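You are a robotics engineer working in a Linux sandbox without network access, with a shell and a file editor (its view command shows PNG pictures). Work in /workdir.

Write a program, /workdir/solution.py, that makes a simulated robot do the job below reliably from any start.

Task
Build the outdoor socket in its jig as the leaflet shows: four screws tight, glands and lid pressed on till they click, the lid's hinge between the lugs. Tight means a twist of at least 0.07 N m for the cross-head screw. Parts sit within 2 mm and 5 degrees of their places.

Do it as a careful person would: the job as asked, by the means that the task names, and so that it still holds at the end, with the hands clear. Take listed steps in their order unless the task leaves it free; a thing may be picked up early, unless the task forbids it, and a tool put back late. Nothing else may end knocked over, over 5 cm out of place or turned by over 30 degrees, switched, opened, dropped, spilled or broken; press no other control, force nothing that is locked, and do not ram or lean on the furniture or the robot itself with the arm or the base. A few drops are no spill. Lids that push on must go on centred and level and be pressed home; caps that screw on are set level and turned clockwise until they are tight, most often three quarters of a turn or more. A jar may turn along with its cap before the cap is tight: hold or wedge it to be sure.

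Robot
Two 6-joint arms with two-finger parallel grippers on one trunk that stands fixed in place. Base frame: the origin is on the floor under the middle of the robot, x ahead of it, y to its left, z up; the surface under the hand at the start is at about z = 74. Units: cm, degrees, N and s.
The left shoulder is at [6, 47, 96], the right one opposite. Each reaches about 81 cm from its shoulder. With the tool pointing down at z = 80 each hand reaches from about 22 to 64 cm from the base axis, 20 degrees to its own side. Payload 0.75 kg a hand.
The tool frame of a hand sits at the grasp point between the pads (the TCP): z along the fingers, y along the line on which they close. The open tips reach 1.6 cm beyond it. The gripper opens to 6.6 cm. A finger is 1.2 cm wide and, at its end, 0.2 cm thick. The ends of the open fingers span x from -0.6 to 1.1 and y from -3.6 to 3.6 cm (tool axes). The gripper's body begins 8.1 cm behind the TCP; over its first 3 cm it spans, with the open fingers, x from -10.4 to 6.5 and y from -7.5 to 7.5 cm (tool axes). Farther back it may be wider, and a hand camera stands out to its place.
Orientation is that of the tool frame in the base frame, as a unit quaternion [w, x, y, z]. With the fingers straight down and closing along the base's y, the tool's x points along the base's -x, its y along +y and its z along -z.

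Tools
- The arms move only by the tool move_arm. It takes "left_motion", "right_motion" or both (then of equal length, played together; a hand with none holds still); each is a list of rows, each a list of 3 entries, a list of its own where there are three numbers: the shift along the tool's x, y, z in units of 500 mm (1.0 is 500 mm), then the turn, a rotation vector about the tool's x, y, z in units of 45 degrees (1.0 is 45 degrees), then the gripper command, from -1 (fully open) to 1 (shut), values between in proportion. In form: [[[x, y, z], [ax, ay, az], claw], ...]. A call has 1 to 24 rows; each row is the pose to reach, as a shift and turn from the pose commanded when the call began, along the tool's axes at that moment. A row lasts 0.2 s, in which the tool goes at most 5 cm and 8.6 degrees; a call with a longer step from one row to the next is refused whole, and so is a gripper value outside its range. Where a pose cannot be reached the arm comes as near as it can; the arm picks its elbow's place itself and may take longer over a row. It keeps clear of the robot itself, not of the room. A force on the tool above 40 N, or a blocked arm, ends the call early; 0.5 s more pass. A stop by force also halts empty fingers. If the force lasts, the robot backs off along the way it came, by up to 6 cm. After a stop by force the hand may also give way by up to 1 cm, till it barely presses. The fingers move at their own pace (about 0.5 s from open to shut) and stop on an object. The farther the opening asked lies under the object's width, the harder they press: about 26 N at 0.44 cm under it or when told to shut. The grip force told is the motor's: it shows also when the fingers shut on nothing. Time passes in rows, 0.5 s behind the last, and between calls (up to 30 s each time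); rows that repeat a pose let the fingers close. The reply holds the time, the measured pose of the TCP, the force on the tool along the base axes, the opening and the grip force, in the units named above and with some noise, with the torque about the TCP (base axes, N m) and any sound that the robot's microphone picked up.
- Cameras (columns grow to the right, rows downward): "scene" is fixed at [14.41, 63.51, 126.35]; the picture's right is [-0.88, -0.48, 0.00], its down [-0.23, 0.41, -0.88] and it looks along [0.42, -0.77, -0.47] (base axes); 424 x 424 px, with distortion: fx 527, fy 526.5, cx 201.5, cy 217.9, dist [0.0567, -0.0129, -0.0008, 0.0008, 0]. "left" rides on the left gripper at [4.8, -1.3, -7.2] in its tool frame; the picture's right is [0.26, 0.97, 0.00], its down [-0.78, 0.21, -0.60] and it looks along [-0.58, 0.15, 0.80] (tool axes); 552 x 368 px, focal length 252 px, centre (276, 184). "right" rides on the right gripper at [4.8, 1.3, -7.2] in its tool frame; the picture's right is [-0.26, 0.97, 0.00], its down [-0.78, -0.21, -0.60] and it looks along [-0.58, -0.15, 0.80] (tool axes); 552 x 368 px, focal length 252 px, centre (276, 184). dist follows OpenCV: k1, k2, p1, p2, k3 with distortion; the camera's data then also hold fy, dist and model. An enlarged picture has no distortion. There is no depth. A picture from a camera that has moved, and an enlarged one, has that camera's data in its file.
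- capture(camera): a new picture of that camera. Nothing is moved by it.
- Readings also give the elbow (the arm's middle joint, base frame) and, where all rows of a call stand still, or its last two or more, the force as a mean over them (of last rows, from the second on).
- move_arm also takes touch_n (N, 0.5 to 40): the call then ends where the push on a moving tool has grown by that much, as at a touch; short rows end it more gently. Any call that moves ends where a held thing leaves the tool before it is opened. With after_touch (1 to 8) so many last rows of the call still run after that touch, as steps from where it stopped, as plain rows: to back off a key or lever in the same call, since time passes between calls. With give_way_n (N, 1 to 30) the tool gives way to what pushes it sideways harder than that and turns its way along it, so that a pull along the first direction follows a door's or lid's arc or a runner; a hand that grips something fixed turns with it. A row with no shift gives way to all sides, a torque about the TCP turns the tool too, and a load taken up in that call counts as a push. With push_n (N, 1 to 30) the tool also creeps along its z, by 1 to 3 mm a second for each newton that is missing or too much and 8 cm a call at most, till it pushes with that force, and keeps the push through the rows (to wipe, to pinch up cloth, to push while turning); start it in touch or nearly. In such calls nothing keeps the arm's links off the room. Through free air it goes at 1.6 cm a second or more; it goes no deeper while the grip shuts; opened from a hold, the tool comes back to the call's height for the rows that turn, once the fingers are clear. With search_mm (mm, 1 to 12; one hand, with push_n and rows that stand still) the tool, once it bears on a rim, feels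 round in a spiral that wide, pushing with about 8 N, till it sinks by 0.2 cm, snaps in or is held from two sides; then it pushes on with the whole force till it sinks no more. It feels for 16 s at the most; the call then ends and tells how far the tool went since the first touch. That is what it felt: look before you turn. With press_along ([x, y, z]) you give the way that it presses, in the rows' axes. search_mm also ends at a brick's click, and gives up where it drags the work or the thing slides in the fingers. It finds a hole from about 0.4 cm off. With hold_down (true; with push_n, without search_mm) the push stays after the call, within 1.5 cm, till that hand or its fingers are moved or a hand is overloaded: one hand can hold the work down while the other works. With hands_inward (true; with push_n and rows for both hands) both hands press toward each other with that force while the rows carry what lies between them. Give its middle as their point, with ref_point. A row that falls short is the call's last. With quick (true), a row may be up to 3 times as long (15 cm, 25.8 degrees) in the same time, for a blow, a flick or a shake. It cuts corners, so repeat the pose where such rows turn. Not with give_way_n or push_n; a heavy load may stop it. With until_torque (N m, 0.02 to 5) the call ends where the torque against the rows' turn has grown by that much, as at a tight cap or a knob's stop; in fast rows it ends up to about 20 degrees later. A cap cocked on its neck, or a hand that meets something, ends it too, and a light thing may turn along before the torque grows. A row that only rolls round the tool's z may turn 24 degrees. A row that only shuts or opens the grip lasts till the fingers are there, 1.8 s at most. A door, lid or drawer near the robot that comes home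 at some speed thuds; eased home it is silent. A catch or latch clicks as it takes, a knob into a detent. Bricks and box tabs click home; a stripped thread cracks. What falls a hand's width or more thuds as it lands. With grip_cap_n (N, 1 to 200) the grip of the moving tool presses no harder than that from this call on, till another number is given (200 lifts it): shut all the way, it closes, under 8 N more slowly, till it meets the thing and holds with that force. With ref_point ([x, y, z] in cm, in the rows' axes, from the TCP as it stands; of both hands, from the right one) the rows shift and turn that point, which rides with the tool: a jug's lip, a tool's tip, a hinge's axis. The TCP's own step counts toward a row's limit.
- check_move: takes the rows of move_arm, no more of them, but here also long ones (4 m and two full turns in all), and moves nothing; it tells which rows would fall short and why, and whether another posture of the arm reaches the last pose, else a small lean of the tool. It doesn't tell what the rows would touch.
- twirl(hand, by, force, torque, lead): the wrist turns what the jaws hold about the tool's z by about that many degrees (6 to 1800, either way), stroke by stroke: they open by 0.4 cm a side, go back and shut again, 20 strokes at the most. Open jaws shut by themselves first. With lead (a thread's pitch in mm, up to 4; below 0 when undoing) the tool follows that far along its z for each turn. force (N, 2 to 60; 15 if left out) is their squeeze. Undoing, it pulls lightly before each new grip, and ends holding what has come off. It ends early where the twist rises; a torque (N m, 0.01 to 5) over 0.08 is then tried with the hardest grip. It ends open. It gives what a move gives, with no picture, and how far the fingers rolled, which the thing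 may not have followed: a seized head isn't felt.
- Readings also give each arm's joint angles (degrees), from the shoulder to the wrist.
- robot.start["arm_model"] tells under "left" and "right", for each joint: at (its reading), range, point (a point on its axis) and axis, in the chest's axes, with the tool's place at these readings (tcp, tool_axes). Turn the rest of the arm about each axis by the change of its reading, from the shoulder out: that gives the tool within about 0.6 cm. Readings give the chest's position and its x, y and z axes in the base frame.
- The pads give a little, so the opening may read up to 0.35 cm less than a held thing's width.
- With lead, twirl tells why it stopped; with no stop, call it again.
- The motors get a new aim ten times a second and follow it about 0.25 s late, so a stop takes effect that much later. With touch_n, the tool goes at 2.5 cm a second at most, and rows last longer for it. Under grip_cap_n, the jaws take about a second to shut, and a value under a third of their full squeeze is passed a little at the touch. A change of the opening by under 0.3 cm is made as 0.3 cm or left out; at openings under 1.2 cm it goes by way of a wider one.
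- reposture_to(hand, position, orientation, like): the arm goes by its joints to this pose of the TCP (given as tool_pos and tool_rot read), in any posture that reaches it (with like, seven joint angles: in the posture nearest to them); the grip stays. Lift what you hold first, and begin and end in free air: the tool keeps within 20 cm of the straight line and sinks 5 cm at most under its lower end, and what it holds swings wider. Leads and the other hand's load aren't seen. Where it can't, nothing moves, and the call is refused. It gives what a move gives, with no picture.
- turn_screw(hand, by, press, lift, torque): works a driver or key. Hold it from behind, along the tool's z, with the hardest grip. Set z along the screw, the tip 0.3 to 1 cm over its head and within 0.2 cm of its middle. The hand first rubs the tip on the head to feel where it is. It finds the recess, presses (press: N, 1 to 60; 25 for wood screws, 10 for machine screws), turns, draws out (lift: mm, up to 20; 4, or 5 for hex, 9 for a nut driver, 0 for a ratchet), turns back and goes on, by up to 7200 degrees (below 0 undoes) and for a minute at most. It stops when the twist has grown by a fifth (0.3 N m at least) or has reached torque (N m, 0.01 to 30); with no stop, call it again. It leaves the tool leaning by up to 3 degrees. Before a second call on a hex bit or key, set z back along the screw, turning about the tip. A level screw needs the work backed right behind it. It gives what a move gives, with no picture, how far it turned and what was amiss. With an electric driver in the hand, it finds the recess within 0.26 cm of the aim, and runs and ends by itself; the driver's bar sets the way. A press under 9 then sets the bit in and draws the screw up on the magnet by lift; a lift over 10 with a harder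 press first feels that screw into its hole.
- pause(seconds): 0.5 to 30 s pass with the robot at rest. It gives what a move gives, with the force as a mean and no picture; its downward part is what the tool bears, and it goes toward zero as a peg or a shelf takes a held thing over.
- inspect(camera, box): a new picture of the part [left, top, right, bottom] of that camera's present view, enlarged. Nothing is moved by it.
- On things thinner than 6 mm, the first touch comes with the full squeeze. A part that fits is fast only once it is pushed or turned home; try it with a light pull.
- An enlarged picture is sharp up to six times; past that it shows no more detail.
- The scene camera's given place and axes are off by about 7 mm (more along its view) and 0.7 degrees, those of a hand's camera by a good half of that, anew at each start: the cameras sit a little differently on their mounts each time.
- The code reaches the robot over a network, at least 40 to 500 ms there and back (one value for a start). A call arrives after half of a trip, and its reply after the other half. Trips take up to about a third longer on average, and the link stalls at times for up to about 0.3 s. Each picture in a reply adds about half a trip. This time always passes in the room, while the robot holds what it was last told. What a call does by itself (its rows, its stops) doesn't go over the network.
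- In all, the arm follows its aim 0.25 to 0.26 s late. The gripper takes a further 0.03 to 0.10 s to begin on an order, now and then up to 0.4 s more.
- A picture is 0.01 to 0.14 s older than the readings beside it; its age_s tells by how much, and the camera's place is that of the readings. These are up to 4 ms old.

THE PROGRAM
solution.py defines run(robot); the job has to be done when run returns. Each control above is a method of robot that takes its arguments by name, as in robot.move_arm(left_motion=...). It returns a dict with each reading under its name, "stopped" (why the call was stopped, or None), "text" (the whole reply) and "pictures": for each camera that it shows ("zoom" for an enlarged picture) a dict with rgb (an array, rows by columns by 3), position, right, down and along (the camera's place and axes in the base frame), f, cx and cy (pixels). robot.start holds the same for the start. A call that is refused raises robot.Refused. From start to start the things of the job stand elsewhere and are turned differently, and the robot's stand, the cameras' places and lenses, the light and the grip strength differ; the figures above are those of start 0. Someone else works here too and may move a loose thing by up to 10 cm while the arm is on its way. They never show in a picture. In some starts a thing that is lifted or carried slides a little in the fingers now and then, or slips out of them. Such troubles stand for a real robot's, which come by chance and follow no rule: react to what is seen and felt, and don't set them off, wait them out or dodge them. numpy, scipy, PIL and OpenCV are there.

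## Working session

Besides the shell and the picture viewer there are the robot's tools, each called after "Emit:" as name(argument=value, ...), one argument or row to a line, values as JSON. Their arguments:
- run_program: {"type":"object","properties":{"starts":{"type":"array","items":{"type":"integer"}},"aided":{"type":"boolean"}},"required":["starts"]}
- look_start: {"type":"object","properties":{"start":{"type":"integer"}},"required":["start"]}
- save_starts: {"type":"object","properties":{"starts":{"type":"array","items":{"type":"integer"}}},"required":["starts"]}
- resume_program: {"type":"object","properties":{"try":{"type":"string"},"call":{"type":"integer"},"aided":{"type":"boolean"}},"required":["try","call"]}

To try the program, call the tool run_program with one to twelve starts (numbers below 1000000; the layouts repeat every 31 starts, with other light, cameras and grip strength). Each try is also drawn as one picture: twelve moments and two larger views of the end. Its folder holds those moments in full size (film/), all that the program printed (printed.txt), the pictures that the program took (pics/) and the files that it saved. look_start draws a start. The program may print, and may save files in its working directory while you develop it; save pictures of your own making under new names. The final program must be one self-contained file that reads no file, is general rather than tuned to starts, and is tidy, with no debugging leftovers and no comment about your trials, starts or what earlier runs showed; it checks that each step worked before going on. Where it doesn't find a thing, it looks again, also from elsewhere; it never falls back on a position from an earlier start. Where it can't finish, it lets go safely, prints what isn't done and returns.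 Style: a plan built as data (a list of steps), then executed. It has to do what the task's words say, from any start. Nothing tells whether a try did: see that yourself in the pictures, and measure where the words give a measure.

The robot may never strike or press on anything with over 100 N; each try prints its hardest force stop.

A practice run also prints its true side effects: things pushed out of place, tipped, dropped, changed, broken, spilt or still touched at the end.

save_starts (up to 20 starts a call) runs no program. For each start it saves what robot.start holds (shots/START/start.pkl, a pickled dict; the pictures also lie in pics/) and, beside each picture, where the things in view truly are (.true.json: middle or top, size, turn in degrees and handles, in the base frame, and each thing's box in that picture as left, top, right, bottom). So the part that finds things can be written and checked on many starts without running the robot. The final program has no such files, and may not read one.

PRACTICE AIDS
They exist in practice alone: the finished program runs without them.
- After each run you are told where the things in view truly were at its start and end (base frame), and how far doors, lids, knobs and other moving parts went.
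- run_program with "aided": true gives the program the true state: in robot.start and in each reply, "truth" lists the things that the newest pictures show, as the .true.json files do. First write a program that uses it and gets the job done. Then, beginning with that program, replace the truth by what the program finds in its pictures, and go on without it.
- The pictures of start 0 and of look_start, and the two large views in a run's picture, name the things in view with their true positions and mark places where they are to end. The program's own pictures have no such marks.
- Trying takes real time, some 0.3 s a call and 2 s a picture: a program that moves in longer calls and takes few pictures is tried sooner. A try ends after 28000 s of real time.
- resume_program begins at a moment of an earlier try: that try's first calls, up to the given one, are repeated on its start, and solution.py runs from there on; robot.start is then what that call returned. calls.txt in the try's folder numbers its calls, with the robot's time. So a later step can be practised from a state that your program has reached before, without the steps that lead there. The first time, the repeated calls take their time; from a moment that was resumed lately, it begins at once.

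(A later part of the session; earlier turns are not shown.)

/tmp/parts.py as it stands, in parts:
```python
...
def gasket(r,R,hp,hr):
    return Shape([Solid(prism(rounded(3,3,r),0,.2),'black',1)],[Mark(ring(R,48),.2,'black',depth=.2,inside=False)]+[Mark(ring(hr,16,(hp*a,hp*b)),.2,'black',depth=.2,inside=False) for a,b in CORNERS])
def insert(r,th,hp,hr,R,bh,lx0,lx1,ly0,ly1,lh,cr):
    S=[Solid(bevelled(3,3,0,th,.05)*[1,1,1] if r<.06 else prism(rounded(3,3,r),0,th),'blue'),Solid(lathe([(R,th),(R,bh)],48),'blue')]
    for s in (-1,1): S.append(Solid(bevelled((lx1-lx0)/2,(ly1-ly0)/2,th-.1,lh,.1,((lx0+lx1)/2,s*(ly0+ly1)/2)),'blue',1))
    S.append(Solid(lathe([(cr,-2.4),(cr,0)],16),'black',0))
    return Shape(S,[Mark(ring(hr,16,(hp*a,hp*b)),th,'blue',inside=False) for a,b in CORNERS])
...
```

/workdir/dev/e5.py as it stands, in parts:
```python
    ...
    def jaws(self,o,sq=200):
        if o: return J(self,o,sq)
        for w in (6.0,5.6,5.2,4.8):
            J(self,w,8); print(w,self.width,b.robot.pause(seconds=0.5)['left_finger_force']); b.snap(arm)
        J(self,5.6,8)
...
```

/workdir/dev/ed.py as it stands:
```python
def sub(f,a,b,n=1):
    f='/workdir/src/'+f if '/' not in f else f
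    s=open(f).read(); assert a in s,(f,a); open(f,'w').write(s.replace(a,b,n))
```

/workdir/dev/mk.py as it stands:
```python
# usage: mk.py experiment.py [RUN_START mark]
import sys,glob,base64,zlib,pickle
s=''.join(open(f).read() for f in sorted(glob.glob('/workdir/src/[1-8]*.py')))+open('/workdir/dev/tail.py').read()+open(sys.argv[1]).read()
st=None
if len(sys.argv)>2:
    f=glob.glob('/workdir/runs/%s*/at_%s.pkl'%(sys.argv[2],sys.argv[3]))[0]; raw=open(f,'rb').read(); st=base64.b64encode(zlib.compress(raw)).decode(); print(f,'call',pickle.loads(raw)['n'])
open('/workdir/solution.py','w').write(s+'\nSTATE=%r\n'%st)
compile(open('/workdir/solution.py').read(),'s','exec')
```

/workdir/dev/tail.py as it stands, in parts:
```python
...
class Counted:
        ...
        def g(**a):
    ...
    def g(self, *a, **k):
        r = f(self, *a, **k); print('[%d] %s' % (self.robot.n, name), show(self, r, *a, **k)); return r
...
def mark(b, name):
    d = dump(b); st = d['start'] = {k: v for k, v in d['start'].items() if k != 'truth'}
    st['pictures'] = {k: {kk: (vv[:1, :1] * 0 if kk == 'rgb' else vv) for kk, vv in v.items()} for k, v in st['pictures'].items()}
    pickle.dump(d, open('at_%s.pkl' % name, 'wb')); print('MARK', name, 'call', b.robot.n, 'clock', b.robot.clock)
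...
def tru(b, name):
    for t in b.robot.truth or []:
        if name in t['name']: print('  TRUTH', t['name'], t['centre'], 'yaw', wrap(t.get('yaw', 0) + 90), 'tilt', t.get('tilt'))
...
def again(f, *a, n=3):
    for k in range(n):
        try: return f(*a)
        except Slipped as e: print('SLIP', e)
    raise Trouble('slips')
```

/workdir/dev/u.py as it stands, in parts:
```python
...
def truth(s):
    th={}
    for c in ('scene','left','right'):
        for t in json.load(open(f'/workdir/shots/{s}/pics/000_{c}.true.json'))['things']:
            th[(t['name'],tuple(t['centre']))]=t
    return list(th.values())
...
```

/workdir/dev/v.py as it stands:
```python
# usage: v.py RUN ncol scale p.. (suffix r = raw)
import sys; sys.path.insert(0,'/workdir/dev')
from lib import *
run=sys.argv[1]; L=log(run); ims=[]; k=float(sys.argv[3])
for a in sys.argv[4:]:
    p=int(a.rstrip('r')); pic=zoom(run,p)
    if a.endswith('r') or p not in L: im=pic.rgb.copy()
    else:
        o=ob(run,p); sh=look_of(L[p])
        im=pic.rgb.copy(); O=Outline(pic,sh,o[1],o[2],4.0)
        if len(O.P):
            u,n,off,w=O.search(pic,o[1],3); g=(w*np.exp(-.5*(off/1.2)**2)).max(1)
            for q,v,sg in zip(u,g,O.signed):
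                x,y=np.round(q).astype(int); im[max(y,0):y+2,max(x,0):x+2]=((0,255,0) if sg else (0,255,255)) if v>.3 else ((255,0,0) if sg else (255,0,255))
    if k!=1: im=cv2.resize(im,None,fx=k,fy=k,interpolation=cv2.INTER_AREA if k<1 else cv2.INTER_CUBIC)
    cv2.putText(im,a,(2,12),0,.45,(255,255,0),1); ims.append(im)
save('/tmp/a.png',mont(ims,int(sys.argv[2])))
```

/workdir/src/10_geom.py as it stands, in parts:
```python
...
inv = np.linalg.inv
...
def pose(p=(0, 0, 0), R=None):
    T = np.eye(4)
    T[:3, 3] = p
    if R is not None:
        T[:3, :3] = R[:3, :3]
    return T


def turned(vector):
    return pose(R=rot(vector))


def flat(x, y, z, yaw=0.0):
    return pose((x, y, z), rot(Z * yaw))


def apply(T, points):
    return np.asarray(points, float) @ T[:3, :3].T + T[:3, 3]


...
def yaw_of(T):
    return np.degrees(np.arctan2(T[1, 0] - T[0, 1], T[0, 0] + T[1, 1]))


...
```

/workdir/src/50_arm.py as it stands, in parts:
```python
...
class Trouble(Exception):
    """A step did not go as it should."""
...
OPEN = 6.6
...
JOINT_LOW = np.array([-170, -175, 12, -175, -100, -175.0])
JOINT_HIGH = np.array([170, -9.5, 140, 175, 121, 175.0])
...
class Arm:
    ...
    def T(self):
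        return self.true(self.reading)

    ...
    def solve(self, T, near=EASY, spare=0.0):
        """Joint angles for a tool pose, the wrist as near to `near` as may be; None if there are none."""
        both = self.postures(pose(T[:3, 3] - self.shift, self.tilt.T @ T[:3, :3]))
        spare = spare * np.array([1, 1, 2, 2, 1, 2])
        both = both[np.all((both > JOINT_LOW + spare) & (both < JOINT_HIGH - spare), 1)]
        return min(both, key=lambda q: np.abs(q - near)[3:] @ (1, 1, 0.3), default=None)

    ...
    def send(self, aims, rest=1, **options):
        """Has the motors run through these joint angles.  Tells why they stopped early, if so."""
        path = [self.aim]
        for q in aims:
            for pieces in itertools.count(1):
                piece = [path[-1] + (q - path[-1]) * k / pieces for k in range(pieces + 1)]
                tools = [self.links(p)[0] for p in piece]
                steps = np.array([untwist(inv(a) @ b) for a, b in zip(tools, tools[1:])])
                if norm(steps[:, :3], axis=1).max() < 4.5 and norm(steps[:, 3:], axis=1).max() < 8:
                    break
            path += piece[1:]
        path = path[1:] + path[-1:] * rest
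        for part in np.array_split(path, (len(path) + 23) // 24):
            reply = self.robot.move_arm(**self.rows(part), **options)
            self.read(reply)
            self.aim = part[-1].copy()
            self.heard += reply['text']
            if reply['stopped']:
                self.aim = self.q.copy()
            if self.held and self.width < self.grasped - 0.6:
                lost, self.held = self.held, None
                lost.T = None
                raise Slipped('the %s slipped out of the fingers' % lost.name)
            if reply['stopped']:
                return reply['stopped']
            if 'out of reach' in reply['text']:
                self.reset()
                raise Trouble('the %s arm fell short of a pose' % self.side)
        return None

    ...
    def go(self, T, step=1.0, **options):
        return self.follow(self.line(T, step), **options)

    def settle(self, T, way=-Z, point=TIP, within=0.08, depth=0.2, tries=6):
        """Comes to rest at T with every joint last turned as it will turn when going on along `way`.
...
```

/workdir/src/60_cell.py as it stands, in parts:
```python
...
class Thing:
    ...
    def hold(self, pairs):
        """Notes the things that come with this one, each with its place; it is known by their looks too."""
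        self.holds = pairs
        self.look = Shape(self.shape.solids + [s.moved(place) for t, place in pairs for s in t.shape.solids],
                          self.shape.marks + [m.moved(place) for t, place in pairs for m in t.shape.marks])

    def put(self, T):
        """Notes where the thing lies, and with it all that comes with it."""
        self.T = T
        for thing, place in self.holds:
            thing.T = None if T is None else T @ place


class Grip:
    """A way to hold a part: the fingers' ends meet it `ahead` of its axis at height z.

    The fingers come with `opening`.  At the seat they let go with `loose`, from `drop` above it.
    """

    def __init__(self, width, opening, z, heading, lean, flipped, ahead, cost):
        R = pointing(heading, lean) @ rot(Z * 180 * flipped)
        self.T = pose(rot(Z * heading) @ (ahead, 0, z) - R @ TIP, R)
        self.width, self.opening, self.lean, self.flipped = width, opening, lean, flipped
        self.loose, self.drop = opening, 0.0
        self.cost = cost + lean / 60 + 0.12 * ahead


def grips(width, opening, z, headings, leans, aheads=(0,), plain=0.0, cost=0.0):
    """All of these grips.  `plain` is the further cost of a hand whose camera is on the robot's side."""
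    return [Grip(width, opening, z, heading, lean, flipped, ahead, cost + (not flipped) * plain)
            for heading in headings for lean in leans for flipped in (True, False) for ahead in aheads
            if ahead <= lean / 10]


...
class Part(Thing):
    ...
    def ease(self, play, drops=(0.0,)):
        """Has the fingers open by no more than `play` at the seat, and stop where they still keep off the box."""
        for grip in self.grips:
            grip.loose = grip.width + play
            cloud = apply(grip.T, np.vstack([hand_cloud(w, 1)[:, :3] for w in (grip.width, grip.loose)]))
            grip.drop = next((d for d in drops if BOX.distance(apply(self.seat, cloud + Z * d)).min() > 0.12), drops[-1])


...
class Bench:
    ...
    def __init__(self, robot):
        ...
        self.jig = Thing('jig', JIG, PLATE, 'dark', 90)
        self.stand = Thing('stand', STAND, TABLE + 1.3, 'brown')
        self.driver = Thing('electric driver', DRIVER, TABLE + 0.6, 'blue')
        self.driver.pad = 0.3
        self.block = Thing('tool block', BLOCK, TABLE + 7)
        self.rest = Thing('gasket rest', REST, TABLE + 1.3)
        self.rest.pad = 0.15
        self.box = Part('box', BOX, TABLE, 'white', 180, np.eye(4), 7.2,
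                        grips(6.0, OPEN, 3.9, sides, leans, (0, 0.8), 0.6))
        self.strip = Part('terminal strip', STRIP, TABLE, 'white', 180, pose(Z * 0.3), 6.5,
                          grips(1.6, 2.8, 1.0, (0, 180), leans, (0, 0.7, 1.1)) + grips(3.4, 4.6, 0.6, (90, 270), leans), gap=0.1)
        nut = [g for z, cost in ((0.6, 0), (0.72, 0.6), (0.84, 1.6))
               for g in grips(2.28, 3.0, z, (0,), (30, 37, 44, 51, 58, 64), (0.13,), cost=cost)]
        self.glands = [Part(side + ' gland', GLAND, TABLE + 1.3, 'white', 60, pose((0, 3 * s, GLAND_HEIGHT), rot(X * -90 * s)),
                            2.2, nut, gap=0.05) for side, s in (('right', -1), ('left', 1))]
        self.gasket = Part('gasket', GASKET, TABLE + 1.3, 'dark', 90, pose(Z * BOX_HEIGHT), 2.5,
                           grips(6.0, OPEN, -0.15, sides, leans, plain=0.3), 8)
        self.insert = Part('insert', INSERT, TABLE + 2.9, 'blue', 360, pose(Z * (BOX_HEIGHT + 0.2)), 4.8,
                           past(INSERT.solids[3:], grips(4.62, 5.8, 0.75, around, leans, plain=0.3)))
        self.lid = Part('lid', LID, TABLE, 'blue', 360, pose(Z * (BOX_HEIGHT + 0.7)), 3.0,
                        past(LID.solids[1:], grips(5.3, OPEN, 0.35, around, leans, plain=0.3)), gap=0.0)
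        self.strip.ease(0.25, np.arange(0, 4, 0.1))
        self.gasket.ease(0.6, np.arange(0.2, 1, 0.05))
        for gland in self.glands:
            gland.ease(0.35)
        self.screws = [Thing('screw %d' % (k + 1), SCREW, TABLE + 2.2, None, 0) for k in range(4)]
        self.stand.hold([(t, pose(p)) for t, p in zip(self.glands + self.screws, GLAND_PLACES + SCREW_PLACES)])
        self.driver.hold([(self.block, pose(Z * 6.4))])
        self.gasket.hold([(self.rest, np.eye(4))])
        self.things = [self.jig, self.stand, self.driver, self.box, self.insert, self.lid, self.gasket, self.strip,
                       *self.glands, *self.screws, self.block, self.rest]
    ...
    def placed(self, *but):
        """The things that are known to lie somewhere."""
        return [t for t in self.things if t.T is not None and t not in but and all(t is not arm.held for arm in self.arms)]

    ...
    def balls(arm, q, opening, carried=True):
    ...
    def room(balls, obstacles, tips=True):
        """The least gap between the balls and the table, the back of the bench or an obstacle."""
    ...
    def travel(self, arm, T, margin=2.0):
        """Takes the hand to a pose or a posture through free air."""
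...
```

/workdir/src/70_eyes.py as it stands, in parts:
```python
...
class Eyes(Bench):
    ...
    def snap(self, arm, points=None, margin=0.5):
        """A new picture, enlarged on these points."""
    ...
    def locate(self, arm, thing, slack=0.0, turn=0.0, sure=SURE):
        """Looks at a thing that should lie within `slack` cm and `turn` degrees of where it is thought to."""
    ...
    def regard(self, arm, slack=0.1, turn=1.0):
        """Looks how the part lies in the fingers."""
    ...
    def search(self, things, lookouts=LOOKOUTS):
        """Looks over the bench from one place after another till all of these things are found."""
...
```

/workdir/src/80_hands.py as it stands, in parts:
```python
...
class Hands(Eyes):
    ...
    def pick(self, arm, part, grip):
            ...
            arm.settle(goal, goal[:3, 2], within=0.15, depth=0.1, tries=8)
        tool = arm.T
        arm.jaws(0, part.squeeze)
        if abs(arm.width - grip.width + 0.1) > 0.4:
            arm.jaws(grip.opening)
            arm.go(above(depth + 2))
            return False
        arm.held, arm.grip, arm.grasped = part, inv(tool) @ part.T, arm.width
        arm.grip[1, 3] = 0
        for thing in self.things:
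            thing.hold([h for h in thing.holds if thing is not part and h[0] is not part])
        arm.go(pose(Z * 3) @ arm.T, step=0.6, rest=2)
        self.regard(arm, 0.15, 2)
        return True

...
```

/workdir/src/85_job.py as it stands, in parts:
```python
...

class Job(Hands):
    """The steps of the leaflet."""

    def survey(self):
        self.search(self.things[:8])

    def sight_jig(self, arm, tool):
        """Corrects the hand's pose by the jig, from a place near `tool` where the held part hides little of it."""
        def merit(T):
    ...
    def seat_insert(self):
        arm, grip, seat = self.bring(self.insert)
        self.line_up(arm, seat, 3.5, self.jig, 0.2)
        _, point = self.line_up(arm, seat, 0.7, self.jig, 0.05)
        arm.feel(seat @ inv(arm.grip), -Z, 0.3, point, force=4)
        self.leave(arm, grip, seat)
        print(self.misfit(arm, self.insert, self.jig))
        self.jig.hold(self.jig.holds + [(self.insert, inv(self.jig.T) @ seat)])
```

Emit:
resume_program(
  try="028_start18",
  call=259,
  aided=true,
)

```text
start 18: the program ran to its end; ended at 497 s after 48 calls; force stops 0; side effects: none; picture: runs/030_start18/film.png
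truly, at the start (base frame, cm): large socket box middle [41.2, 9.0, 76.5], turned 131.0 degrees; terminal strip middle [38.4, -3.5, 74.7], turned 76.0 degrees; large gasket middle [44.5, 32.6, 75.4], turned -95.0 degrees; large socket insert middle [36.5, -11.1, 76.2], turned 169.0 degrees; large cable gland middle [45.9, -25.0, 75.5], turned 96.0 degrees; large cable gland middle [46.6, -32.2, 75.5], turned 96.0 degrees; cross-head screw middle [41.6, -23.6, 75.2], turned 96.0 degrees; cross-head screw middle [41.9, -27.2, 75.2], turned 96.0 degrees; large socket lid middle [46.6, 22.0, 74.6], turned 105.0 degrees; electric cross screwdriver middle [60.5, -20.8, 89.9], turned -88.0 degrees; way bar (green end pushed in: it drives in; red: o middle [60.0, -20.8, 84.8], slid to 0.5 (shut -0.5, open 0.5); screw stand middle [44.3, -28.9, 74.6], turned -84.0 degrees; cross screwdriver middle [60.8, -29.1, 84.1], turned -88.0 degrees; electric cross screwdriver shaft middle [60.5, -20.8, 79.5], turned to -0.0 degrees (shut 0.0, open 360.0); tool block middle [60.7, -25.0, 77.5], turned -88.0 degrees; gasket rest middle [44.5, 32.6, 74.6], turned -95.0 degrees
truly, at the end (base frame, cm): large socket box middle [50.4, -5.0, 77.9], turned 90.0 degrees; large gasket middle [44.3, 32.4, 75.4], turned -95.0 degrees; large socket insert middle [36.5, -11.1, 76.2], turned 169.0 degrees; large cable gland middle [50.5, -1.8, 77.3], turned 180.0 degrees; large cable gland middle [50.4, -8.3, 77.3], turned 0.0 degrees; large socket lid middle [46.6, 22.0, 74.6], turned 105.0 degrees; gasket rest middle [44.3, 32.5, 74.6], turned -95.0 degrees; screw stand middle [44.3, -28.7, 74.6], turned -84.0 degrees; electric cross screwdriver middle [60.5, -20.8, 89.9], turned -88.0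 degrees; way bar (green end pushed in: it drives in; red: o middle [60.0, -20.8, 84.8], slid to 0.5 (shut -0.5, open 0.5); cross screwdriver middle [60.8, -29.1, 84.1], turned -88.0 degrees; tool block middle [60.7, -25.0, 77.5], turned -88.0 degrees; spring clip middle [45.4, 43.4, 77.7], turned -90.0 degrees
truly, parts that move: way bar (green end pushed in: it drives in; red: o slides from -5 (shut) to 5 (open) mm: 5 at the start, 5 to 5 on the way, 5 at the end; electric cross screwdriver shaft turns from 0 (shut) to 360 (open) degrees: -0 at the start, -0 to -0 on the way, -0 at the end
[259] plan ('gasket', 'left', 0, array([ 0.  , -0.  , -0.15]), 'F', array([29.,  3.]), 75, array([ 0.,  0., -1.]), False)
[260] jaws (6.6, 6.6)
  [264 p1] l sees gasket 0.94 n376 reach 3.2 d [-0.31 -0.33 -0.14] [-0.9 -0.7  1.2]
  [266 p2] l sees gasket 0.99 n594 reach 0.4 d [-0.03  0.01  0.01] [ 0.1 -0.1  0. ]
  [268 p3] l sees gasket 1.00 n605 reach 0.3 d [ 0.02 -0.   -0.02] [ 0.   0.  -0.1]
[269] settle (array([ 0.02, -0.14,  0.02]), array([-0.11, -0.22,  0.37]))
[270] jaws (6.0, 6.0)
6.0 6.0 0.1
[273] jaws (5.6, 5.47)
5.6 5.47 0.4
[276] jaws (5.2, 5.23)
5.2 5.23 0.1
[279] jaws (4.8, 4.7)
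4.8 4.7 1.4
[282] jaws (5.6, 5.62)
  [284 p8] l sees gasket 0.29 n674 reach 0.3 d [-0.22  0.35 -0.33] [2.8 0.1 0.7]
  [285 p9] l sees gasket 0.98 n520 reach 0.8 d [ 0.12 -0.01 -2.8 ] [ 0.1 -0.2  0.5]
[285] pick (True, 5.59, array([ 0.09,  0.01, -2.82,  0.19,  0.04,  0.12]))
  TRUTH large gasket [44.3, 32.4, 75.4] yaw -5.0 tilt 0
  TRUTH gasket rest [44.3, 32.5, 74.6] yaw -5.0 tilt 0
  [289 p11] l sees gasket 0.00 n711 reach 0.2 d [ 0.   -0.01 -0.01] [-0. -0.  0.]
  [290 p12] l sees gasket 0.00 n541 reach 0.8 d [0.87 0.35 0.25] [-0.3  2.1 -3.5]
   feel left 0.99 short 0.99 [0.12 0.02 0.99] [-1.   0.3  0.8]
   feel left 0.79 short 0.83 [0.13 0.01 0.83] [-1.1  0.6  0.4]
   feel left 0.59 short 0.64 [0.13 0.01 0.64] [-0.6  0.5  0.7]
   feel left 0.39 short 0.39 [0.12 0.05 0.39] [-0.7  0.6  0.8]
   feel left 0.19 short 0.22 [0.11 0.04 0.22] [-1.3  0.6  0.6]
   feel left -0.01 short -0.10 [ 0.13  0.1  -0.1 ] [-1.1  1.1  0.4]
   feel left -0.21 short -0.29 [ 0.12  0.05 -0.29] [-1.   0.6  0.4]
   feel left -0.41 short -0.50 [ 0.13  0.09 -0.5 ] [-1.1  0.8  0.7]
   feel left -0.61 short -0.67 [ 0.16  0.06 -0.67] [-1.   0.3  0.5]
   feel left -0.81 short -0.89 [ 0.14  0.06 -0.89] [-1.5  1.1  0.4]
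   feel left -1.01 short -1.11 [ 0.15  0.09 -1.11] [-1.1  0.7  0.6]
   feel left -1.21 short -1.31 [ 0.15  0.1  -1.31] [-1.3  0.2  0.6]
[305] jaws (6.6, 6.6)
  [307 p13] l sees gasket 0.02 n354 reach 2.8 d [ 2.8   0.15 -1.32] [ 0.  -0.3 -0.3]
  TRUTH large gasket [44.3, 32.4, 75.4] yaw -5.0 tilt 0
  TRUTH gasket rest [44.3, 32.5, 74.6] yaw -5.0 tilt 0
MARK relay call 307 clock 496.9
MARK end call 307 clock 496.9
```

```bash
cd /workdir; export OMP_NUM_THREADS=1 OPENBLAS_NUM_THREADS=1; python3 dev/v.py 030 3 1 4r 5r 6r 7r 8r 10r
```

```text
(no output)
```

View /tmp/a.png

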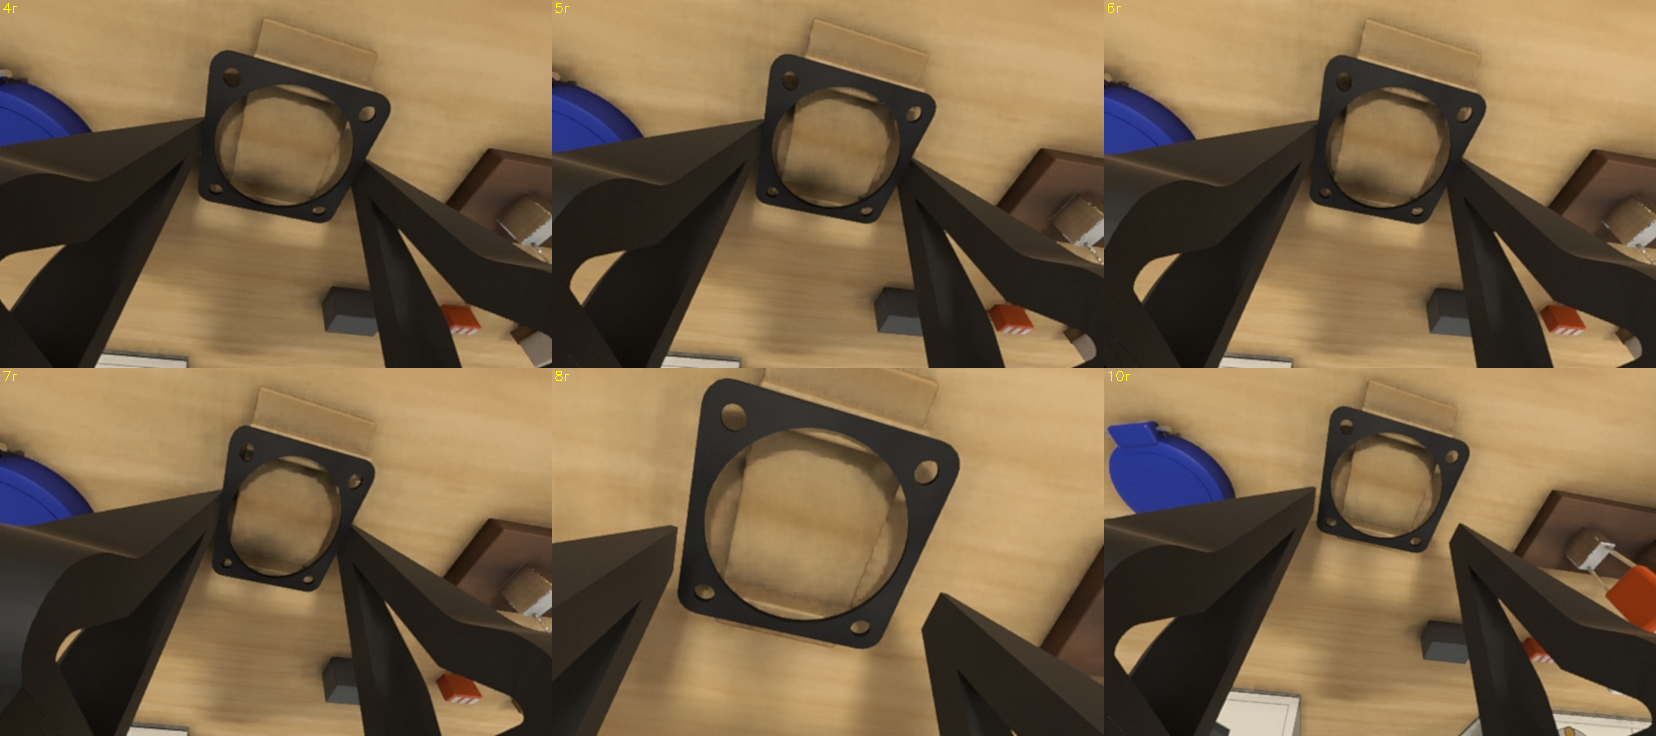

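```bash
cd /workdir; export OMP_NUM_THREADS=1 OPENBLAS_NUM_THREADS=1; cat > /tmp/p.py <<'E'
import sys; sys.path.insert(0,'/workdir/dev')
from ed import sub
f='src/60_cell.py'
sub(f,'''the fingers' ends meet it `ahead` of its axis at height z.''','''the fingers' ends meet it at height z, `ahead` and `aside` of its axis.''')
sub(f,"flipped, ahead, cost):","flipped, ahead, aside, cost):")
sub(f,"(ahead, 0, z)","(ahead, aside, z)")
sub(f,"aheads=(0,), plain=0.0","aheads=(0,), asides=(0,), plain=0.0")
sub(f,"flipped, ahead, cost + (not","flipped, ahead, aside, cost + (not")
sub(f,"            if ahead <= lean / 10]","            for aside in asides if ahead <= lean / 10]")
sub(f,"(0, 0.8), 0.6))","(0, 0.8), plain=0.6))")
sub(f,"grips(6.0, OPEN, -0.15, sides, leans, plain=0.3), 8)","grips(0.42, 1.5, -0.15, sides, leans, asides=(-2.8, 2.8), plain=0.3), 10)")
sub(f,"self.gasket.ease(0.6,","self.gasket.ease(1.0,")
f='src/80_hands.py'
sub(f,"arm.grip[1, 3] = 0\n","arm.grip[1, 3] = inv(grip.T)[1, 3]\n")
sub(f,"> 0.4:","> min(0.4, grip.width / 2):")
f='src/50_arm.py'
sub(f,"self.width < self.grasped - 0.6:","self.width < max(self.grasped - 0.6, self.grasped / 2):")
E
python3 /tmp/p.py; cat > dev/e4.py <<'E'
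def experiment(b):
    b.gasket.put(b.gasket.T@turned(Z*-90*round(yaw_of(b.gasket.T)/90)))
    again(b.seat_gasket); tru(b,'gasket'); mark(b,'gasket')
    again(b.seat_insert); tru(b,'insert'); mark(b,'insert')
E
python3 dev/mk.py dev/e4.py 028 gland1
```

```text
/workdir/runs/028_start18/at_gland1.pkl call 259
```

Emit:
resume_program(
  try="028_start18",
  call=259,
  aided=true,
)

```text
start 18: the program ran to its end; ended at 651 s after 132 calls; force stops 0; side effects: none; picture: runs/031_start18/film.png
truly, at the start (base frame, cm): large socket box middle [41.2, 9.0, 76.5], turned 131.0 degrees; terminal strip middle [38.4, -3.5, 74.7], turned 76.0 degrees; large gasket middle [44.5, 32.6, 75.4], turned -95.0 degrees; large socket insert middle [36.5, -11.1, 76.2], turned 169.0 degrees; large cable gland middle [45.9, -25.0, 75.5], turned 96.0 degrees; large cable gland middle [46.6, -32.2, 75.5], turned 96.0 degrees; cross-head screw middle [41.6, -23.6, 75.2], turned 96.0 degrees; cross-head screw middle [41.9, -27.2, 75.2], turned 96.0 degrees; large socket lid middle [46.6, 22.0, 74.6], turned 105.0 degrees; electric cross screwdriver middle [60.5, -20.8, 89.9], turned -88.0 degrees; way bar (green end pushed in: it drives in; red: o middle [60.0, -20.8, 84.8], slid to 0.5 (shut -0.5, open 0.5); screw stand middle [44.3, -28.9, 74.6], turned -84.0 degrees; cross screwdriver middle [60.8, -29.1, 84.1], turned -88.0 degrees; electric cross screwdriver shaft middle [60.5, -20.8, 79.5], turned to -0.0 degrees (shut 0.0, open 360.0); tool block middle [60.7, -25.0, 77.5], turned -88.0 degrees; gasket rest middle [44.5, 32.6, 74.6], turned -95.0 degrees
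truly, at the end (base frame, cm): large socket box middle [50.5, -5.0, 77.9], turned 90.0 degrees; large gasket middle [50.4, -5.0, 80.5], turned -180.0 degrees; large socket insert middle [50.5, -5.0, 79.9], turned -90.0 degrees; large cable gland middle [50.5, -1.7, 77.3], turned 180.0 degrees; large cable gland middle [50.5, -8.2, 77.3], turned 0.0 degrees; cross-head screw middle [41.5, -23.4, 75.2], turned 96.0 degrees; large socket lid middle [46.6, 22.0, 74.6], turned 105.0 degrees; electric cross screwdriver middle [60.5, -20.8, 89.9], turned -88.0 degrees; tool block middle [60.7, -25.0, 77.5], turned -88.0 degrees; cross screwdriver middle [60.8, -29.1, 84.1], turned -88.0 degrees; screw stand middle [44.3, -28.7, 74.6], turned -84.0 degrees; outdoor socket leaflet middle [78.7, 6.7, 87.3], turned -91.0 degrees; spring clip middle [45.4, 43.4, 77.7], turned -90.0 degrees; gasket rest middle [44.5, 32.6, 74.6], turned -95.0 degrees; spring clip middle [45.4, 47.8, 77.7], turned -90.0 degrees; pillar thumb nut middle [45.4, 52.2, 76.7], turned 90.0 degrees
truly, parts that move: way bar (green end pushed in: it drives in; red: o slides from -5 (shut) to 5 (open) mm: 5 at the start, 5 to 5 on the way, 5 at the end; electric cross screwdriver shaft turns from 0 (shut) to 360 (open) degrees: -0 at the start, -0 to -0 on the way, -0 at the end
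4]))
[347] jaws (0, 4.42)
  [349 p26] r sees insert 0.88 n647 reach 0.3 d [ 0.01 -0.04  0.01] [ 0.   0.1 -0. ]
[349] pick (True, 4.42, array([ 0.07,  0.02,  0.05,  0.05,  0.18, -0.36]))
  [353 p27] r sees jig 0.67 n864 reach 1.9 d [-0.1   0.17  0.15] [0.2 0.3 0.6]
  [356 p28] r sees insert 0.85 n663 reach 0.2 d [ 0.   -0.    0.01] [0.  0.1 0. ]
  [357 p29] r sees jig 0.86 n341 reach 1.1 d [ 0.01 -0.02 -0.02] [-0.1 -0.1 -0.3]
  line up [-0.11  0.13  1.21] [-0.2  0.2  0.4]
[358] settle (array([-0.04, -0.01, -0.16]), array([ 0.18,  0.12, -0.03]))
  [359 p30] r sees insert 0.85 n661 reach 0.2 d [ 0.  0. -0.] [0. 0. 0.]
  [360 p31] r sees jig 0.86 n415 reach 0.2 d [0.02 0.03 0.03] [ 0.  -0.   0.2]
  line up [-0.06 -0.02 -0.19] [ 0.2  0.1 -0.2]
  [361 p32] r sees insert 0.85 n663 reach 0.2 d [-0. -0. -0.] [ 0. -0. -0.]
  [362 p33] r sees jig 0.88 n435 reach 0.1 d [0.02 0.01 0.03] [ 0. -0.  0.]
  line up [-0.08 -0.02  2.58] [ 0.1  0.1 -0.2]
[368] settle (array([ 0.09, -0.14, -0.28]), array([-0.58,  0.05,  0.05]))
  [369 p34] r sees insert 0.77 n659 reach 0.2 d [-0.12 -0.01  0.04] [-0.5  6.1 -0.2]
  [370 p35] r sees jig 0.90 n561 reach 0.3 d [-0.05 -0.04 -0.03] [-0.   0.1  0.1]
  line up [-0.29 -0.18 -0.2 ] [-1.   6.1 -0.2]
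[373] settle (array([-0.02,  0.02, -0.09]), array([-0.33, -0.15,  0.07]))
  [374 p36] r sees insert 0.86 n649 reach 0.2 d [-0.  0. -0.] [-0.1  0.4  0. ]
  [375 p37] r sees jig 0.94 n577 reach 0.7 d [-0.05  0.18  0.07] [0.3 0.2 0.3]
  line up [ 0.01 -0.17 -0.16] [-0.7  0.  -0.2]
[379] settle (array([-0.06, -0.01,  0.  ]), array([ 0.04, -0.02,  0.08]))
  [380 p38] r sees insert 0.85 n650 reach 0.2 d [-0.  0.  0.] [ 0.1 -0.1  0. ]
  [381 p39] r sees jig 0.95 n589 reach 0.2 d [-0.01  0.01  0.  ] [0. 0. 0.]
  line up [-0.05 -0.01 -0.  ] [ 0.1 -0.1  0.1]
   feel left 0.50 short 0.40 [-0.06 -0.08  0.4 ] [-2.1 -2.1  0.7]
   feel left 0.30 short 0.36 [-0.05 -0.08  0.36] [-1.9 -1.6  1.8]
   feel left 0.10 short 0.09 [-0.05 -0.12  0.09] [-1.7 -1.1  0.3]
   feel left -0.10 short -0.01 [-0.02 -0.04 -0.01] [ 0.1 -0.  -0.4]
   feel left -0.30 short -0.06 [ 0.01 -0.05 -0.06] [-1.7 -1.2  2.1]
[387] jaws (5.8, 5.81)
[389] jaws (6.6, 6.6)
  [390 p40] r sees jig 0.93 n915 reach 0.4 d [-0.   -0.04 -0.02] [ 0.  -0.1 -0.1]
  [391 p41] r sees insert 0.85 n658 reach 0.6 d [ 0.04  0.   -0.06] [-0.3  0.   0.2]
[ 0.04  0.   -0.06 -0.27  0.04  0.2 ]
  TRUTH large socket insert [50.5, -5.0, 79.9] yaw 0.0 tilt 0
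MARK insert call 391 clock 649.6
MARK end call 391 clock 649.6
```

```bash
cd /workdir; cat runs/031*/printed.txt | cut -c1-200 | head -75
```

```text
[259] plan ('gasket', 'left', 0, array([ 0.  ,  2.8 , -0.15]), 'F', array([29., -3.]), 75, array([ 0.,  0., -1.]), False)
[260] jaws (1.5, 1.46)
  [264 p1] l sees gasket 0.94 n291 reach 3.3 d [-0.28 -0.39 -0.1 ] [-1.2 -0.5  1.1]
  [266 p2] l sees gasket 0.98 n446 reach 0.4 d [-0.03  0.    0.03] [ 0.2 -0.2  0.1]
  [268 p3] l sees gasket 0.99 n475 reach 0.3 d [ 0.01  0.01 -0.04] [ 0.1 -0.1 -0.1]
[270] settle (array([ 0.03, -0.04,  0.05]), array([0.11, 0.04, 0.09]))
[272] jaws (0, 0.34)
  [274 p4] l sees gasket 1.00 n433 reach 0.3 d [ 0.07 -0.01  0.27] [-1.5 -0.1  0.2]
[274] pick (True, 0.34, array([ 0.03, -0.01,  0.23, -1.54, -0.27,  0.1 ]))
  [277 p5] l sees gasket 1.00 n441 reach 0.2 d [-0.  0. -0.] [-0.   0.1 -0.1]
   feel left 0.78 short 0.86 [0.3  0.06 0.86] [ 0.8 -1.1  0.8]
   feel left 0.58 short 0.66 [0.24 0.06 0.66] [ 0.5 -1.4  0.8]
   feel left 0.38 short 0.46 [0.25 0.06 0.46] [ 0.7 -1.4  0.6]
   feel left 0.18 short 0.18 [0.18 0.16 0.18] [0.2 0.8 3. ]
   feel left -0.02 short 0.18 [0.19 0.16 0.18] [-0.7  2.8  5.9]
[285] jaws (1.5, 1.54)
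  [287 p6] l sees gasket 0.97 n356 reach 2.8 d [-0.02  0.03 -0.25] [ 1.5 -0.4  0.1]
[287] plan ('gasket', 'right', 0, array([ 2.8 , -0.  , -0.15]), 'F', array([50.62, -4.66]), -90, array([ 0.,  0., -1.]), True)
[288] jaws (1.5, 1.46)
  [295 p7] r sees gasket 1.00 n298 reach 3.3 d [ 0.51 -0.17 -0.51] [ 0.3  3.3 -2.7]
  [297 p8] r sees gasket 0.99 n507 reach 0.5 d [-0.05 -0.03 -0.02] [-0.   0.2 -0. ]
  [299 p9] r sees gasket 0.99 n561 reach 0.3 d [0.02 0.02 0.01] [ 0. -0. -0.]
  [301 p10] r sees gasket 0.99 n557 reach 0.3 d [-0.01 -0.04 -0.  ] [ 0. -0.  0.]
  [303 p11] r sees gasket 0.99 n560 reach 0.2 d [ 0.02  0.04 -0.  ] [-0.  0.  0.]
[305] settle (array([-0.01, -0.06, -0.04]), array([ 0.07, -0.12,  0.09]))
   feel left 0.14 short 0.14 [0.07 0.03 0.14] [ 0.1 -0.4 -0.2]
   feel left 0.02 short 0.08 [0.1  0.05 0.08] [ 0.1 -0.  -0.1]
   feel left -0.10 short -0.00 [ 0.11  0.03 -0.  ] [ 0.1 -0.4 -0. ]
   feel left -0.22 short -0.01 [ 0.12  0.05 -0.01] [ 0.2 -0.   2.7]
   feel left -0.34 short -0.01 [ 0.13  0.07 -0.01] [-1.3 -2.4  5.1]
[312] jaws (0, 0.34)
  [314 p12] r sees gasket 0.99 n411 reach 0.3 d [-0.02  0.01  0.03] [ 0.1 -0.3 -0.2]
[314] pick (True, 0.34, array([ 0.  ,  0.11, -0.1 , -0.14,  0.02, -0.07]))
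  [319 p13] r sees jig 0.76 n829 reach 2.5 d [ 0.89 -0.42  0.05] [-0.9 -0.1 -2.6]
  [322 p14] r sees gasket 0.94 n428 reach 0.2 d [ 0. -0. -0.] [-0.2  0.1  0.1]
  [323 p15] r sees jig 0.61 n812 reach 0.4 d [-0.01 -0.01  0.02] [-0.  -0.2  0. ]
  line up [0.14 0.51 1.44] [0.8 0.1 0.1]
[325] settle (array([-0.07, -0.07,  0.04]), array([ 0.11, -0.13,  0.1 ]))
  [326 p16] r sees gasket 0.90 n432 reach 0.2 d [ 0.   -0.01  0.01] [-0.1 -0.   0. ]
  [327 p17] r sees jig 0.66 n738 reach 0.3 d [ 0.   -0.02  0.04] [-0.1  0.   0.1]
  line up [-0.08 -0.07  0.01] [ 0.1 -0.2  0. ]
  [328 p18] r sees gasket 0.90 n436 reach 0.2 d [ 0. -0.  0.] [-0.  0.  0.]
  [329 p19] r sees jig 0.66 n760 reach 0.1 d [-0.    0.02  0.02] [ 0. -0.  0.]
  line up [-0.08 -0.09  1.  ] [ 0.1 -0.2  0. ]
[330] settle (array([-0.03, -0.03, -0.03]), array([ 0.06, -0.03, -0.07]))
  [331 p20] r sees gasket 0.84 n434 reach 0.2 d [ 0.   -0.    0.01] [-0.1  0.  -0. ]
  [332 p21] r sees jig 0.67 n769 reach 0.2 d [-0.01 -0.01 -0.04] [0. 0. 0.]
  line up [-0.02 -0.02  0.02] [-0.1 -0.1 -0.1]
[333] jaws (1.42, 1.44)
[335] jaws (6.6, 6.58)
  [336 p22] r sees jig 0.73 n982 reach 0.4 d [-0.04  0.06 -0.02] [ 0.1  0.  -0.2]
  [337 p23] r sees gasket 0.79 n538 reach 0.6 d [-0.02 -0.04 -0.03] [ 0.1  0.3 -0.1]
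[ 0.04 -0.02 -0.03 -0.26  0.13 -0.05]
  TRUTH large gasket [50.4, -5.0, 80.5] yaw -90.0 tilt 0
  TRUTH gasket rest [44.5, 32.6, 74.6] yaw -5.0 tilt 0
MARK gasket call 337 clock 559.6
[337] plan ('insert', 'right', 15, array([-0.  ,  0.  ,  0.75]), 'F', array([50.62, -4.66]), 0, array([ 0.25,  0.04, -0.97]), True)
[338] jaws (5.8, 5.78)
  [342 p24] r sees insert 0.96 n400 reach 3.3 d [ 0.59  0.06 -0.02] [ 0.6 -0.2  0.9]
  [344 p25] r sees insert 0.89 n733 reach 0.4 d [-0.03 -0.01  0.01] [0.1 0.  0.1]
[345] settle (array([-0.05,  0.04, -0.04]), array([-0.13,  0.19,  0.34]))
[347] jaws (0, 4.42)
  [349 p26] r sees insert 0.88 n647 reach 0.3 d [ 0.01 -0.04  0.01] [ 0.   0.1 -0. ]
[349] pick (True, 4.42, array([ 0.07,  0.02,  0.05,  0.05,  0.18, -0.36]))
  [353 p27] r sees jig 0.67 n864 reach 1.9 d [-0.1   0.17  0.15] [0.2 0.3 0.6]
  [356 p28] r sees insert 0.85 n663 reach 0.2 d [ 0.   -0.    0.01] [0.  0.1 0. ]
  [357 p29] r sees jig 0.86 n341 reach 1.1 d [ 0.01 -0.02 -0.02] [-0.1 -0.1 -0.3]
  line up [-0.11  0.13  1.21] [-0.2  0.2  0.4]
[358] settle (array([-0.04, -0.01, -0.16]), array([ 0.18,  0.12, -0.03]))
  [359 p30] r sees insert 0.85 n661 reach 0.2 d [ 0.  0. -0.] [0. 0. 0.]
  [360 p31] r sees jig 0.86 n415 reach 0.2 d [0.02 0.03 0.03] [ 0.  -0.   0.2]
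  line up [-0.06 -0.02 -0.19] [ 0.2  0.1 -0.2]
  [361 p32] r sees insert 0.85 n663 reach 0.2 d [-0. -0. -0.] [ 0. -0. -0.]
  [362 p33] r sees jig 0.88 n435 reach 0.1 d [0.02 0.01 0.03] [ 0. -0.  0.]
  line up [-0.08 -0.02  2.58] [ 0.1  0.1 -0.2]
```

```bash
cd /workdir; export OMP_NUM_THREADS=1 OPENBLAS_NUM_THREADS=1
python3 - <<'E'
import sys; sys.path.insert(0,'/workdir/dev')
from lib import *
print([[t['now'] for t in truth(s) if 'way bar' in t['name']] for s in range(31)])
E
cat > /tmp/p.py <<'E'
import sys; sys.path.insert(0,'/workdir/dev')
from ed import sub
sub('src/85_job.py',"arm, seat, 0.7, self.jig, 0.05","arm, seat, 1.0, self.jig, 0.05")
sub('src/85_job.py',"class Job(Hands)","class Job(Driving)")
E
python3 /tmp/p.py
cat > src/83_driver.py <<'E'

# ---------------------------------------------------------------- the electric driver

DRIVER_GRIPS = [Grip(4.2, 6.0, z, 0, 82, True, 0.4, 0, z / 10) for z in (15.5, 17, 18.5)]


class Driving(Hands):
    """Works the electric driver.  The hand holds it from the side, so that its camera sees the bit."""

    def comfort(self, arm, poses, opening, obstacles):
        """How much room the joints and the hand have in these tool poses; below 0 if they will not do."""
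        q, least = arm.solve(poses[0]), 3.0
        for T in poses:
            q = None if q is None else arm.solve(T, q)
            if q is None:
                return -9.0
            cramp = np.min(np.minimum(q - JOINT_LOW, JOINT_HIGH - q) / (1, 1, 2, 2, 1, 2))
            least = min(least, (cramp - 2) / 4, (abs(q[4]) - 15) / 8, self.room(self.balls(arm, q, opening, False), obstacles))
        return least

    def take_driver(self):
        driver = self.driver

        def poses(grip):
            T = driver.T @ grip.T
            return [T, T @ pose(-Z * 7), pose(Z * 8.5) @ T]

        def merit(arm, grip):
            return self.comfort(arm, poses(grip), grip.opening, self.placed(driver)) - grip.cost

        self.search([driver])
        arm, grip = max(itertools.product(self.arms, DRIVER_GRIPS), key=lambda way: merit(*way))
        print(arm.side, [merit(arm, g) + g.cost for g in DRIVER_GRIPS])  # DEV
        arm.jaws(grip.opening)
        self.travel(arm, arm.solve(poses(grip)[1], arm.solve(poses(grip)[0])))
        if not self.locate(arm, driver, 1.0, 8):
            raise Trouble('the driver does not show')
        driver.hold([])
        for back in (5, 3.2):
            arm.go(driver.T @ grip.T @ pose(-Z * back), rest=2)
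            self.locate(arm, driver, 0.2)
        T = driver.T @ grip.T
        arm.settle(T, T[:3, 2], within=0.12, depth=0.12)
        tool = arm.T
        arm.jaws(0)
        arm.held, arm.grip, arm.grasped = driver, inv(tool) @ driver.T, arm.width
        arm.go(pose(Z * 8.5) @ tool, step=0.7, rest=2)
        return arm

    def stance(self, arm, tip):
        """The driver's pose with its bit at that point, turned so that the arm has most room."""
        def merit(T):
            return self.comfort(arm, [pose(Z * h) @ T @ inv(arm.grip) for h in (0, 5)], arm.width, obstacles) - abs(yaw_of(T)) / 200

        obstacles = self.placed()
        return max((flat(*tip, heading) for heading in range(-60, 91, 10)), key=merit)
E
cat > dev/e6.py <<'E'
def experiment(b):
    arm=b.take_driver(); tru(b,'electric'); b.snap(arm)
    b.regard(arm,0.15,2); mark(b,'driver')
    b.snap(arm,apply(arm.T@arm.grip,[[0,0,0]]),1.5)
    s=b.screws[0]; D=b.stance(arm,s.T[:3,3]); print(yaw_of(D))
    b.travel(arm,pose(Z*4)@D@inv(arm.grip)); print(arm.q)
    b.snap(arm); print(b.locate(arm,b.stand,1.0,8))
    D=pose(s.T[:3,3],D)
    arm.settle(pose(Z*1)@D@inv(arm.grip),point=arm.grip[:3,3])
    b.locate(arm,b.stand,.2)
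    b.snap(arm,apply(s.T,[[0,0,0]]),1.5); mark(b,'over')
E
python3 dev/mk.py dev/e6.py 031 insert
```

```text
[[0.5], [0.5], [0.5], [0.5], [0.5], [0.5], [0.5], [0.5], [0.5], [0.5], [0.5], [0.5], [0.5], [0.5], [0.5], [0.5], [0.5], [0.5], [0.5], [0.5], [0.5], [0.5], [0.5], [0.5], [0.5], [0.5], [0.5], [0.5], [0.5], [0.5], [0.5]]
/workdir/runs/031_start18/at_insert.pkl call 391
```

Emit:
resume_program(
  try="031_start18",
  call=391,
  aided=true,
)

```text
start 18: the program ran to its end; ended at 690 s after 25 calls; force stops 0; side effects: os rack power is still touched; picture: runs/032_start18/film.png
truly, at the start (base frame, cm): large socket box middle [41.2, 9.0, 76.5], turned 131.0 degrees; terminal strip middle [38.4, -3.5, 74.7], turned 76.0 degrees; large gasket middle [44.5, 32.6, 75.4], turned -95.0 degrees; large socket insert middle [36.5, -11.1, 76.2], turned 169.0 degrees; large cable gland middle [45.9, -25.0, 75.5], turned 96.0 degrees; large cable gland middle [46.6, -32.2, 75.5], turned 96.0 degrees; cross-head screw middle [41.6, -23.6, 75.2], turned 96.0 degrees; cross-head screw middle [41.9, -27.2, 75.2], turned 96.0 degrees; large socket lid middle [46.6, 22.0, 74.6], turned 105.0 degrees; electric cross screwdriver middle [60.5, -20.8, 89.9], turned -88.0 degrees; way bar (green end pushed in: it drives in; red: o middle [60.0, -20.8, 84.8], slid to 0.5 (shut -0.5, open 0.5); screw stand middle [44.3, -28.9, 74.6], turned -84.0 degrees; cross screwdriver middle [60.8, -29.1, 84.1], turned -88.0 degrees; electric cross screwdriver shaft middle [60.5, -20.8, 79.5], turned to -0.0 degrees (shut 0.0, open 360.0); tool block middle [60.7, -25.0, 77.5], turned -88.0 degrees; gasket rest middle [44.5, 32.6, 74.6], turned -95.0 degrees
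truly, at the end (base frame, cm): large socket box middle [50.5, -5.0, 77.9], turned 90.0 degrees; large gasket middle [50.4, -5.0, 80.5], turned -180.0 degrees; large socket insert middle [50.5, -5.0, 79.9], turned -90.0 degrees; large cable gland middle [50.5, -1.7, 77.3], turned 180.0 degrees; large cable gland middle [50.5, -8.2, 77.3], turned 0.0 degrees; cross-head screw middle [41.5, -23.4, 75.2], turned 96.0 degrees; cross-head screw middle [41.9, -27.0, 75.2], turned 96.0 degrees; large socket lid middle [46.6, 22.0, 74.6], turned 105.0 degrees; electric cross screwdriver middle [41.6, -23.5, 92.7], turned -113.0 degrees; way bar (green end pushed in: it drives in; red: o middle [41.2, -23.3, 87.6], slid to 0.5 (shut -0.5, open 0.5); electric cross screwdriver shaft middle [41.7, -23.5, 82.3], turned to -0.3 degrees (shut 0.0, open 360.0); screw stand middle [44.3, -28.7, 74.6], turned -84.0 degrees; cross screwdriver middle [60.7, -29.2, 84.1], turned -86.0 degrees; tool block middle [60.4, -25.1, 77.5], turned -86.0 degrees; spring clip middle [45.4, 43.4, 77.7], turned -90.0 degrees; gasket rest middle [44.5, 32.6, 74.6], turned -95.0 degrees
truly, parts that move: way bar (green end pushed in: it drives in; red: o slides from -5 (shut) to 5 (open) mm: 5 at the start, 5 to 5 on the way, 5 at the end; electric cross screwdriver shaft turns from 0 (shut) to 360 (open) degrees: -0 at the start, -0.3 to -0 on the way, -0.3 at the end
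right [np.float64(2.801501750946045), np.float64(2.820377826690674), np.float64(2.929564952850342)]
[392] jaws (6.0, 6.0)
  [396 p1] r sees electric driver 0.90 n263 reach 3.5 d [-1.01  1.89 -0.19] [1.5 1.4 3.6]
  [398 p2] r sees electric driver 0.93 n248 reach 0.6 d [ 0.   -0.06 -0.1 ] [ 0.   0.1 -0.5]
  [400 p3] r sees electric driver 0.98 n258 reach 0.6 d [ 0.07 -0.2   0.  ] [-0.2 -0.  -0.3]
[402] settle (array([ 0.06, -0.04, -0.04]), array([ 0.36, -0.04,  0.05]))
[404] jaws (0, 4.18)
  TRUTH electric cross screwdriver [60.2, -20.6, 97.4] yaw 3.0 tilt 0
  TRUTH electric cross screwdriver shaft [60.2, -20.6, 87.1] yaw 90.0 tilt None
  [407 p5] r sees electric driver 0.92 n302 reach 0.3 d [0.3  0.01 0.07] [ 0.2 -1.   0.1]
MARK driver call 407 clock 678.0
-20.0
[ 62.34 -58.03 109.01 -89.63  79.21 -38.59]
  [412 p8] r sees stand 0.77 n153 reach 3.9 d [0.25 1.49 0.46] [ 0.3 -1.4 -3.4]
True
[414] settle (array([-0.01, -0.01, -0.04]), array([0.09, 0.04, 0.09]))
  [415 p9] r sees stand 0.72 n175 reach 0.8 d [-0.01  0.09 -0.23] [ 0.4 -0.   0.2]
MARK over call 416 clock 689.2
MARK end call 416 clock 689.2
```

```bash
cd /workdir; export OMP_NUM_THREADS=1 OPENBLAS_NUM_THREADS=1; python3 dev/v.py 032 3 1.15 1 3 4r 5 6r 7r 8 9 10r
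```

```text
(no output)
```

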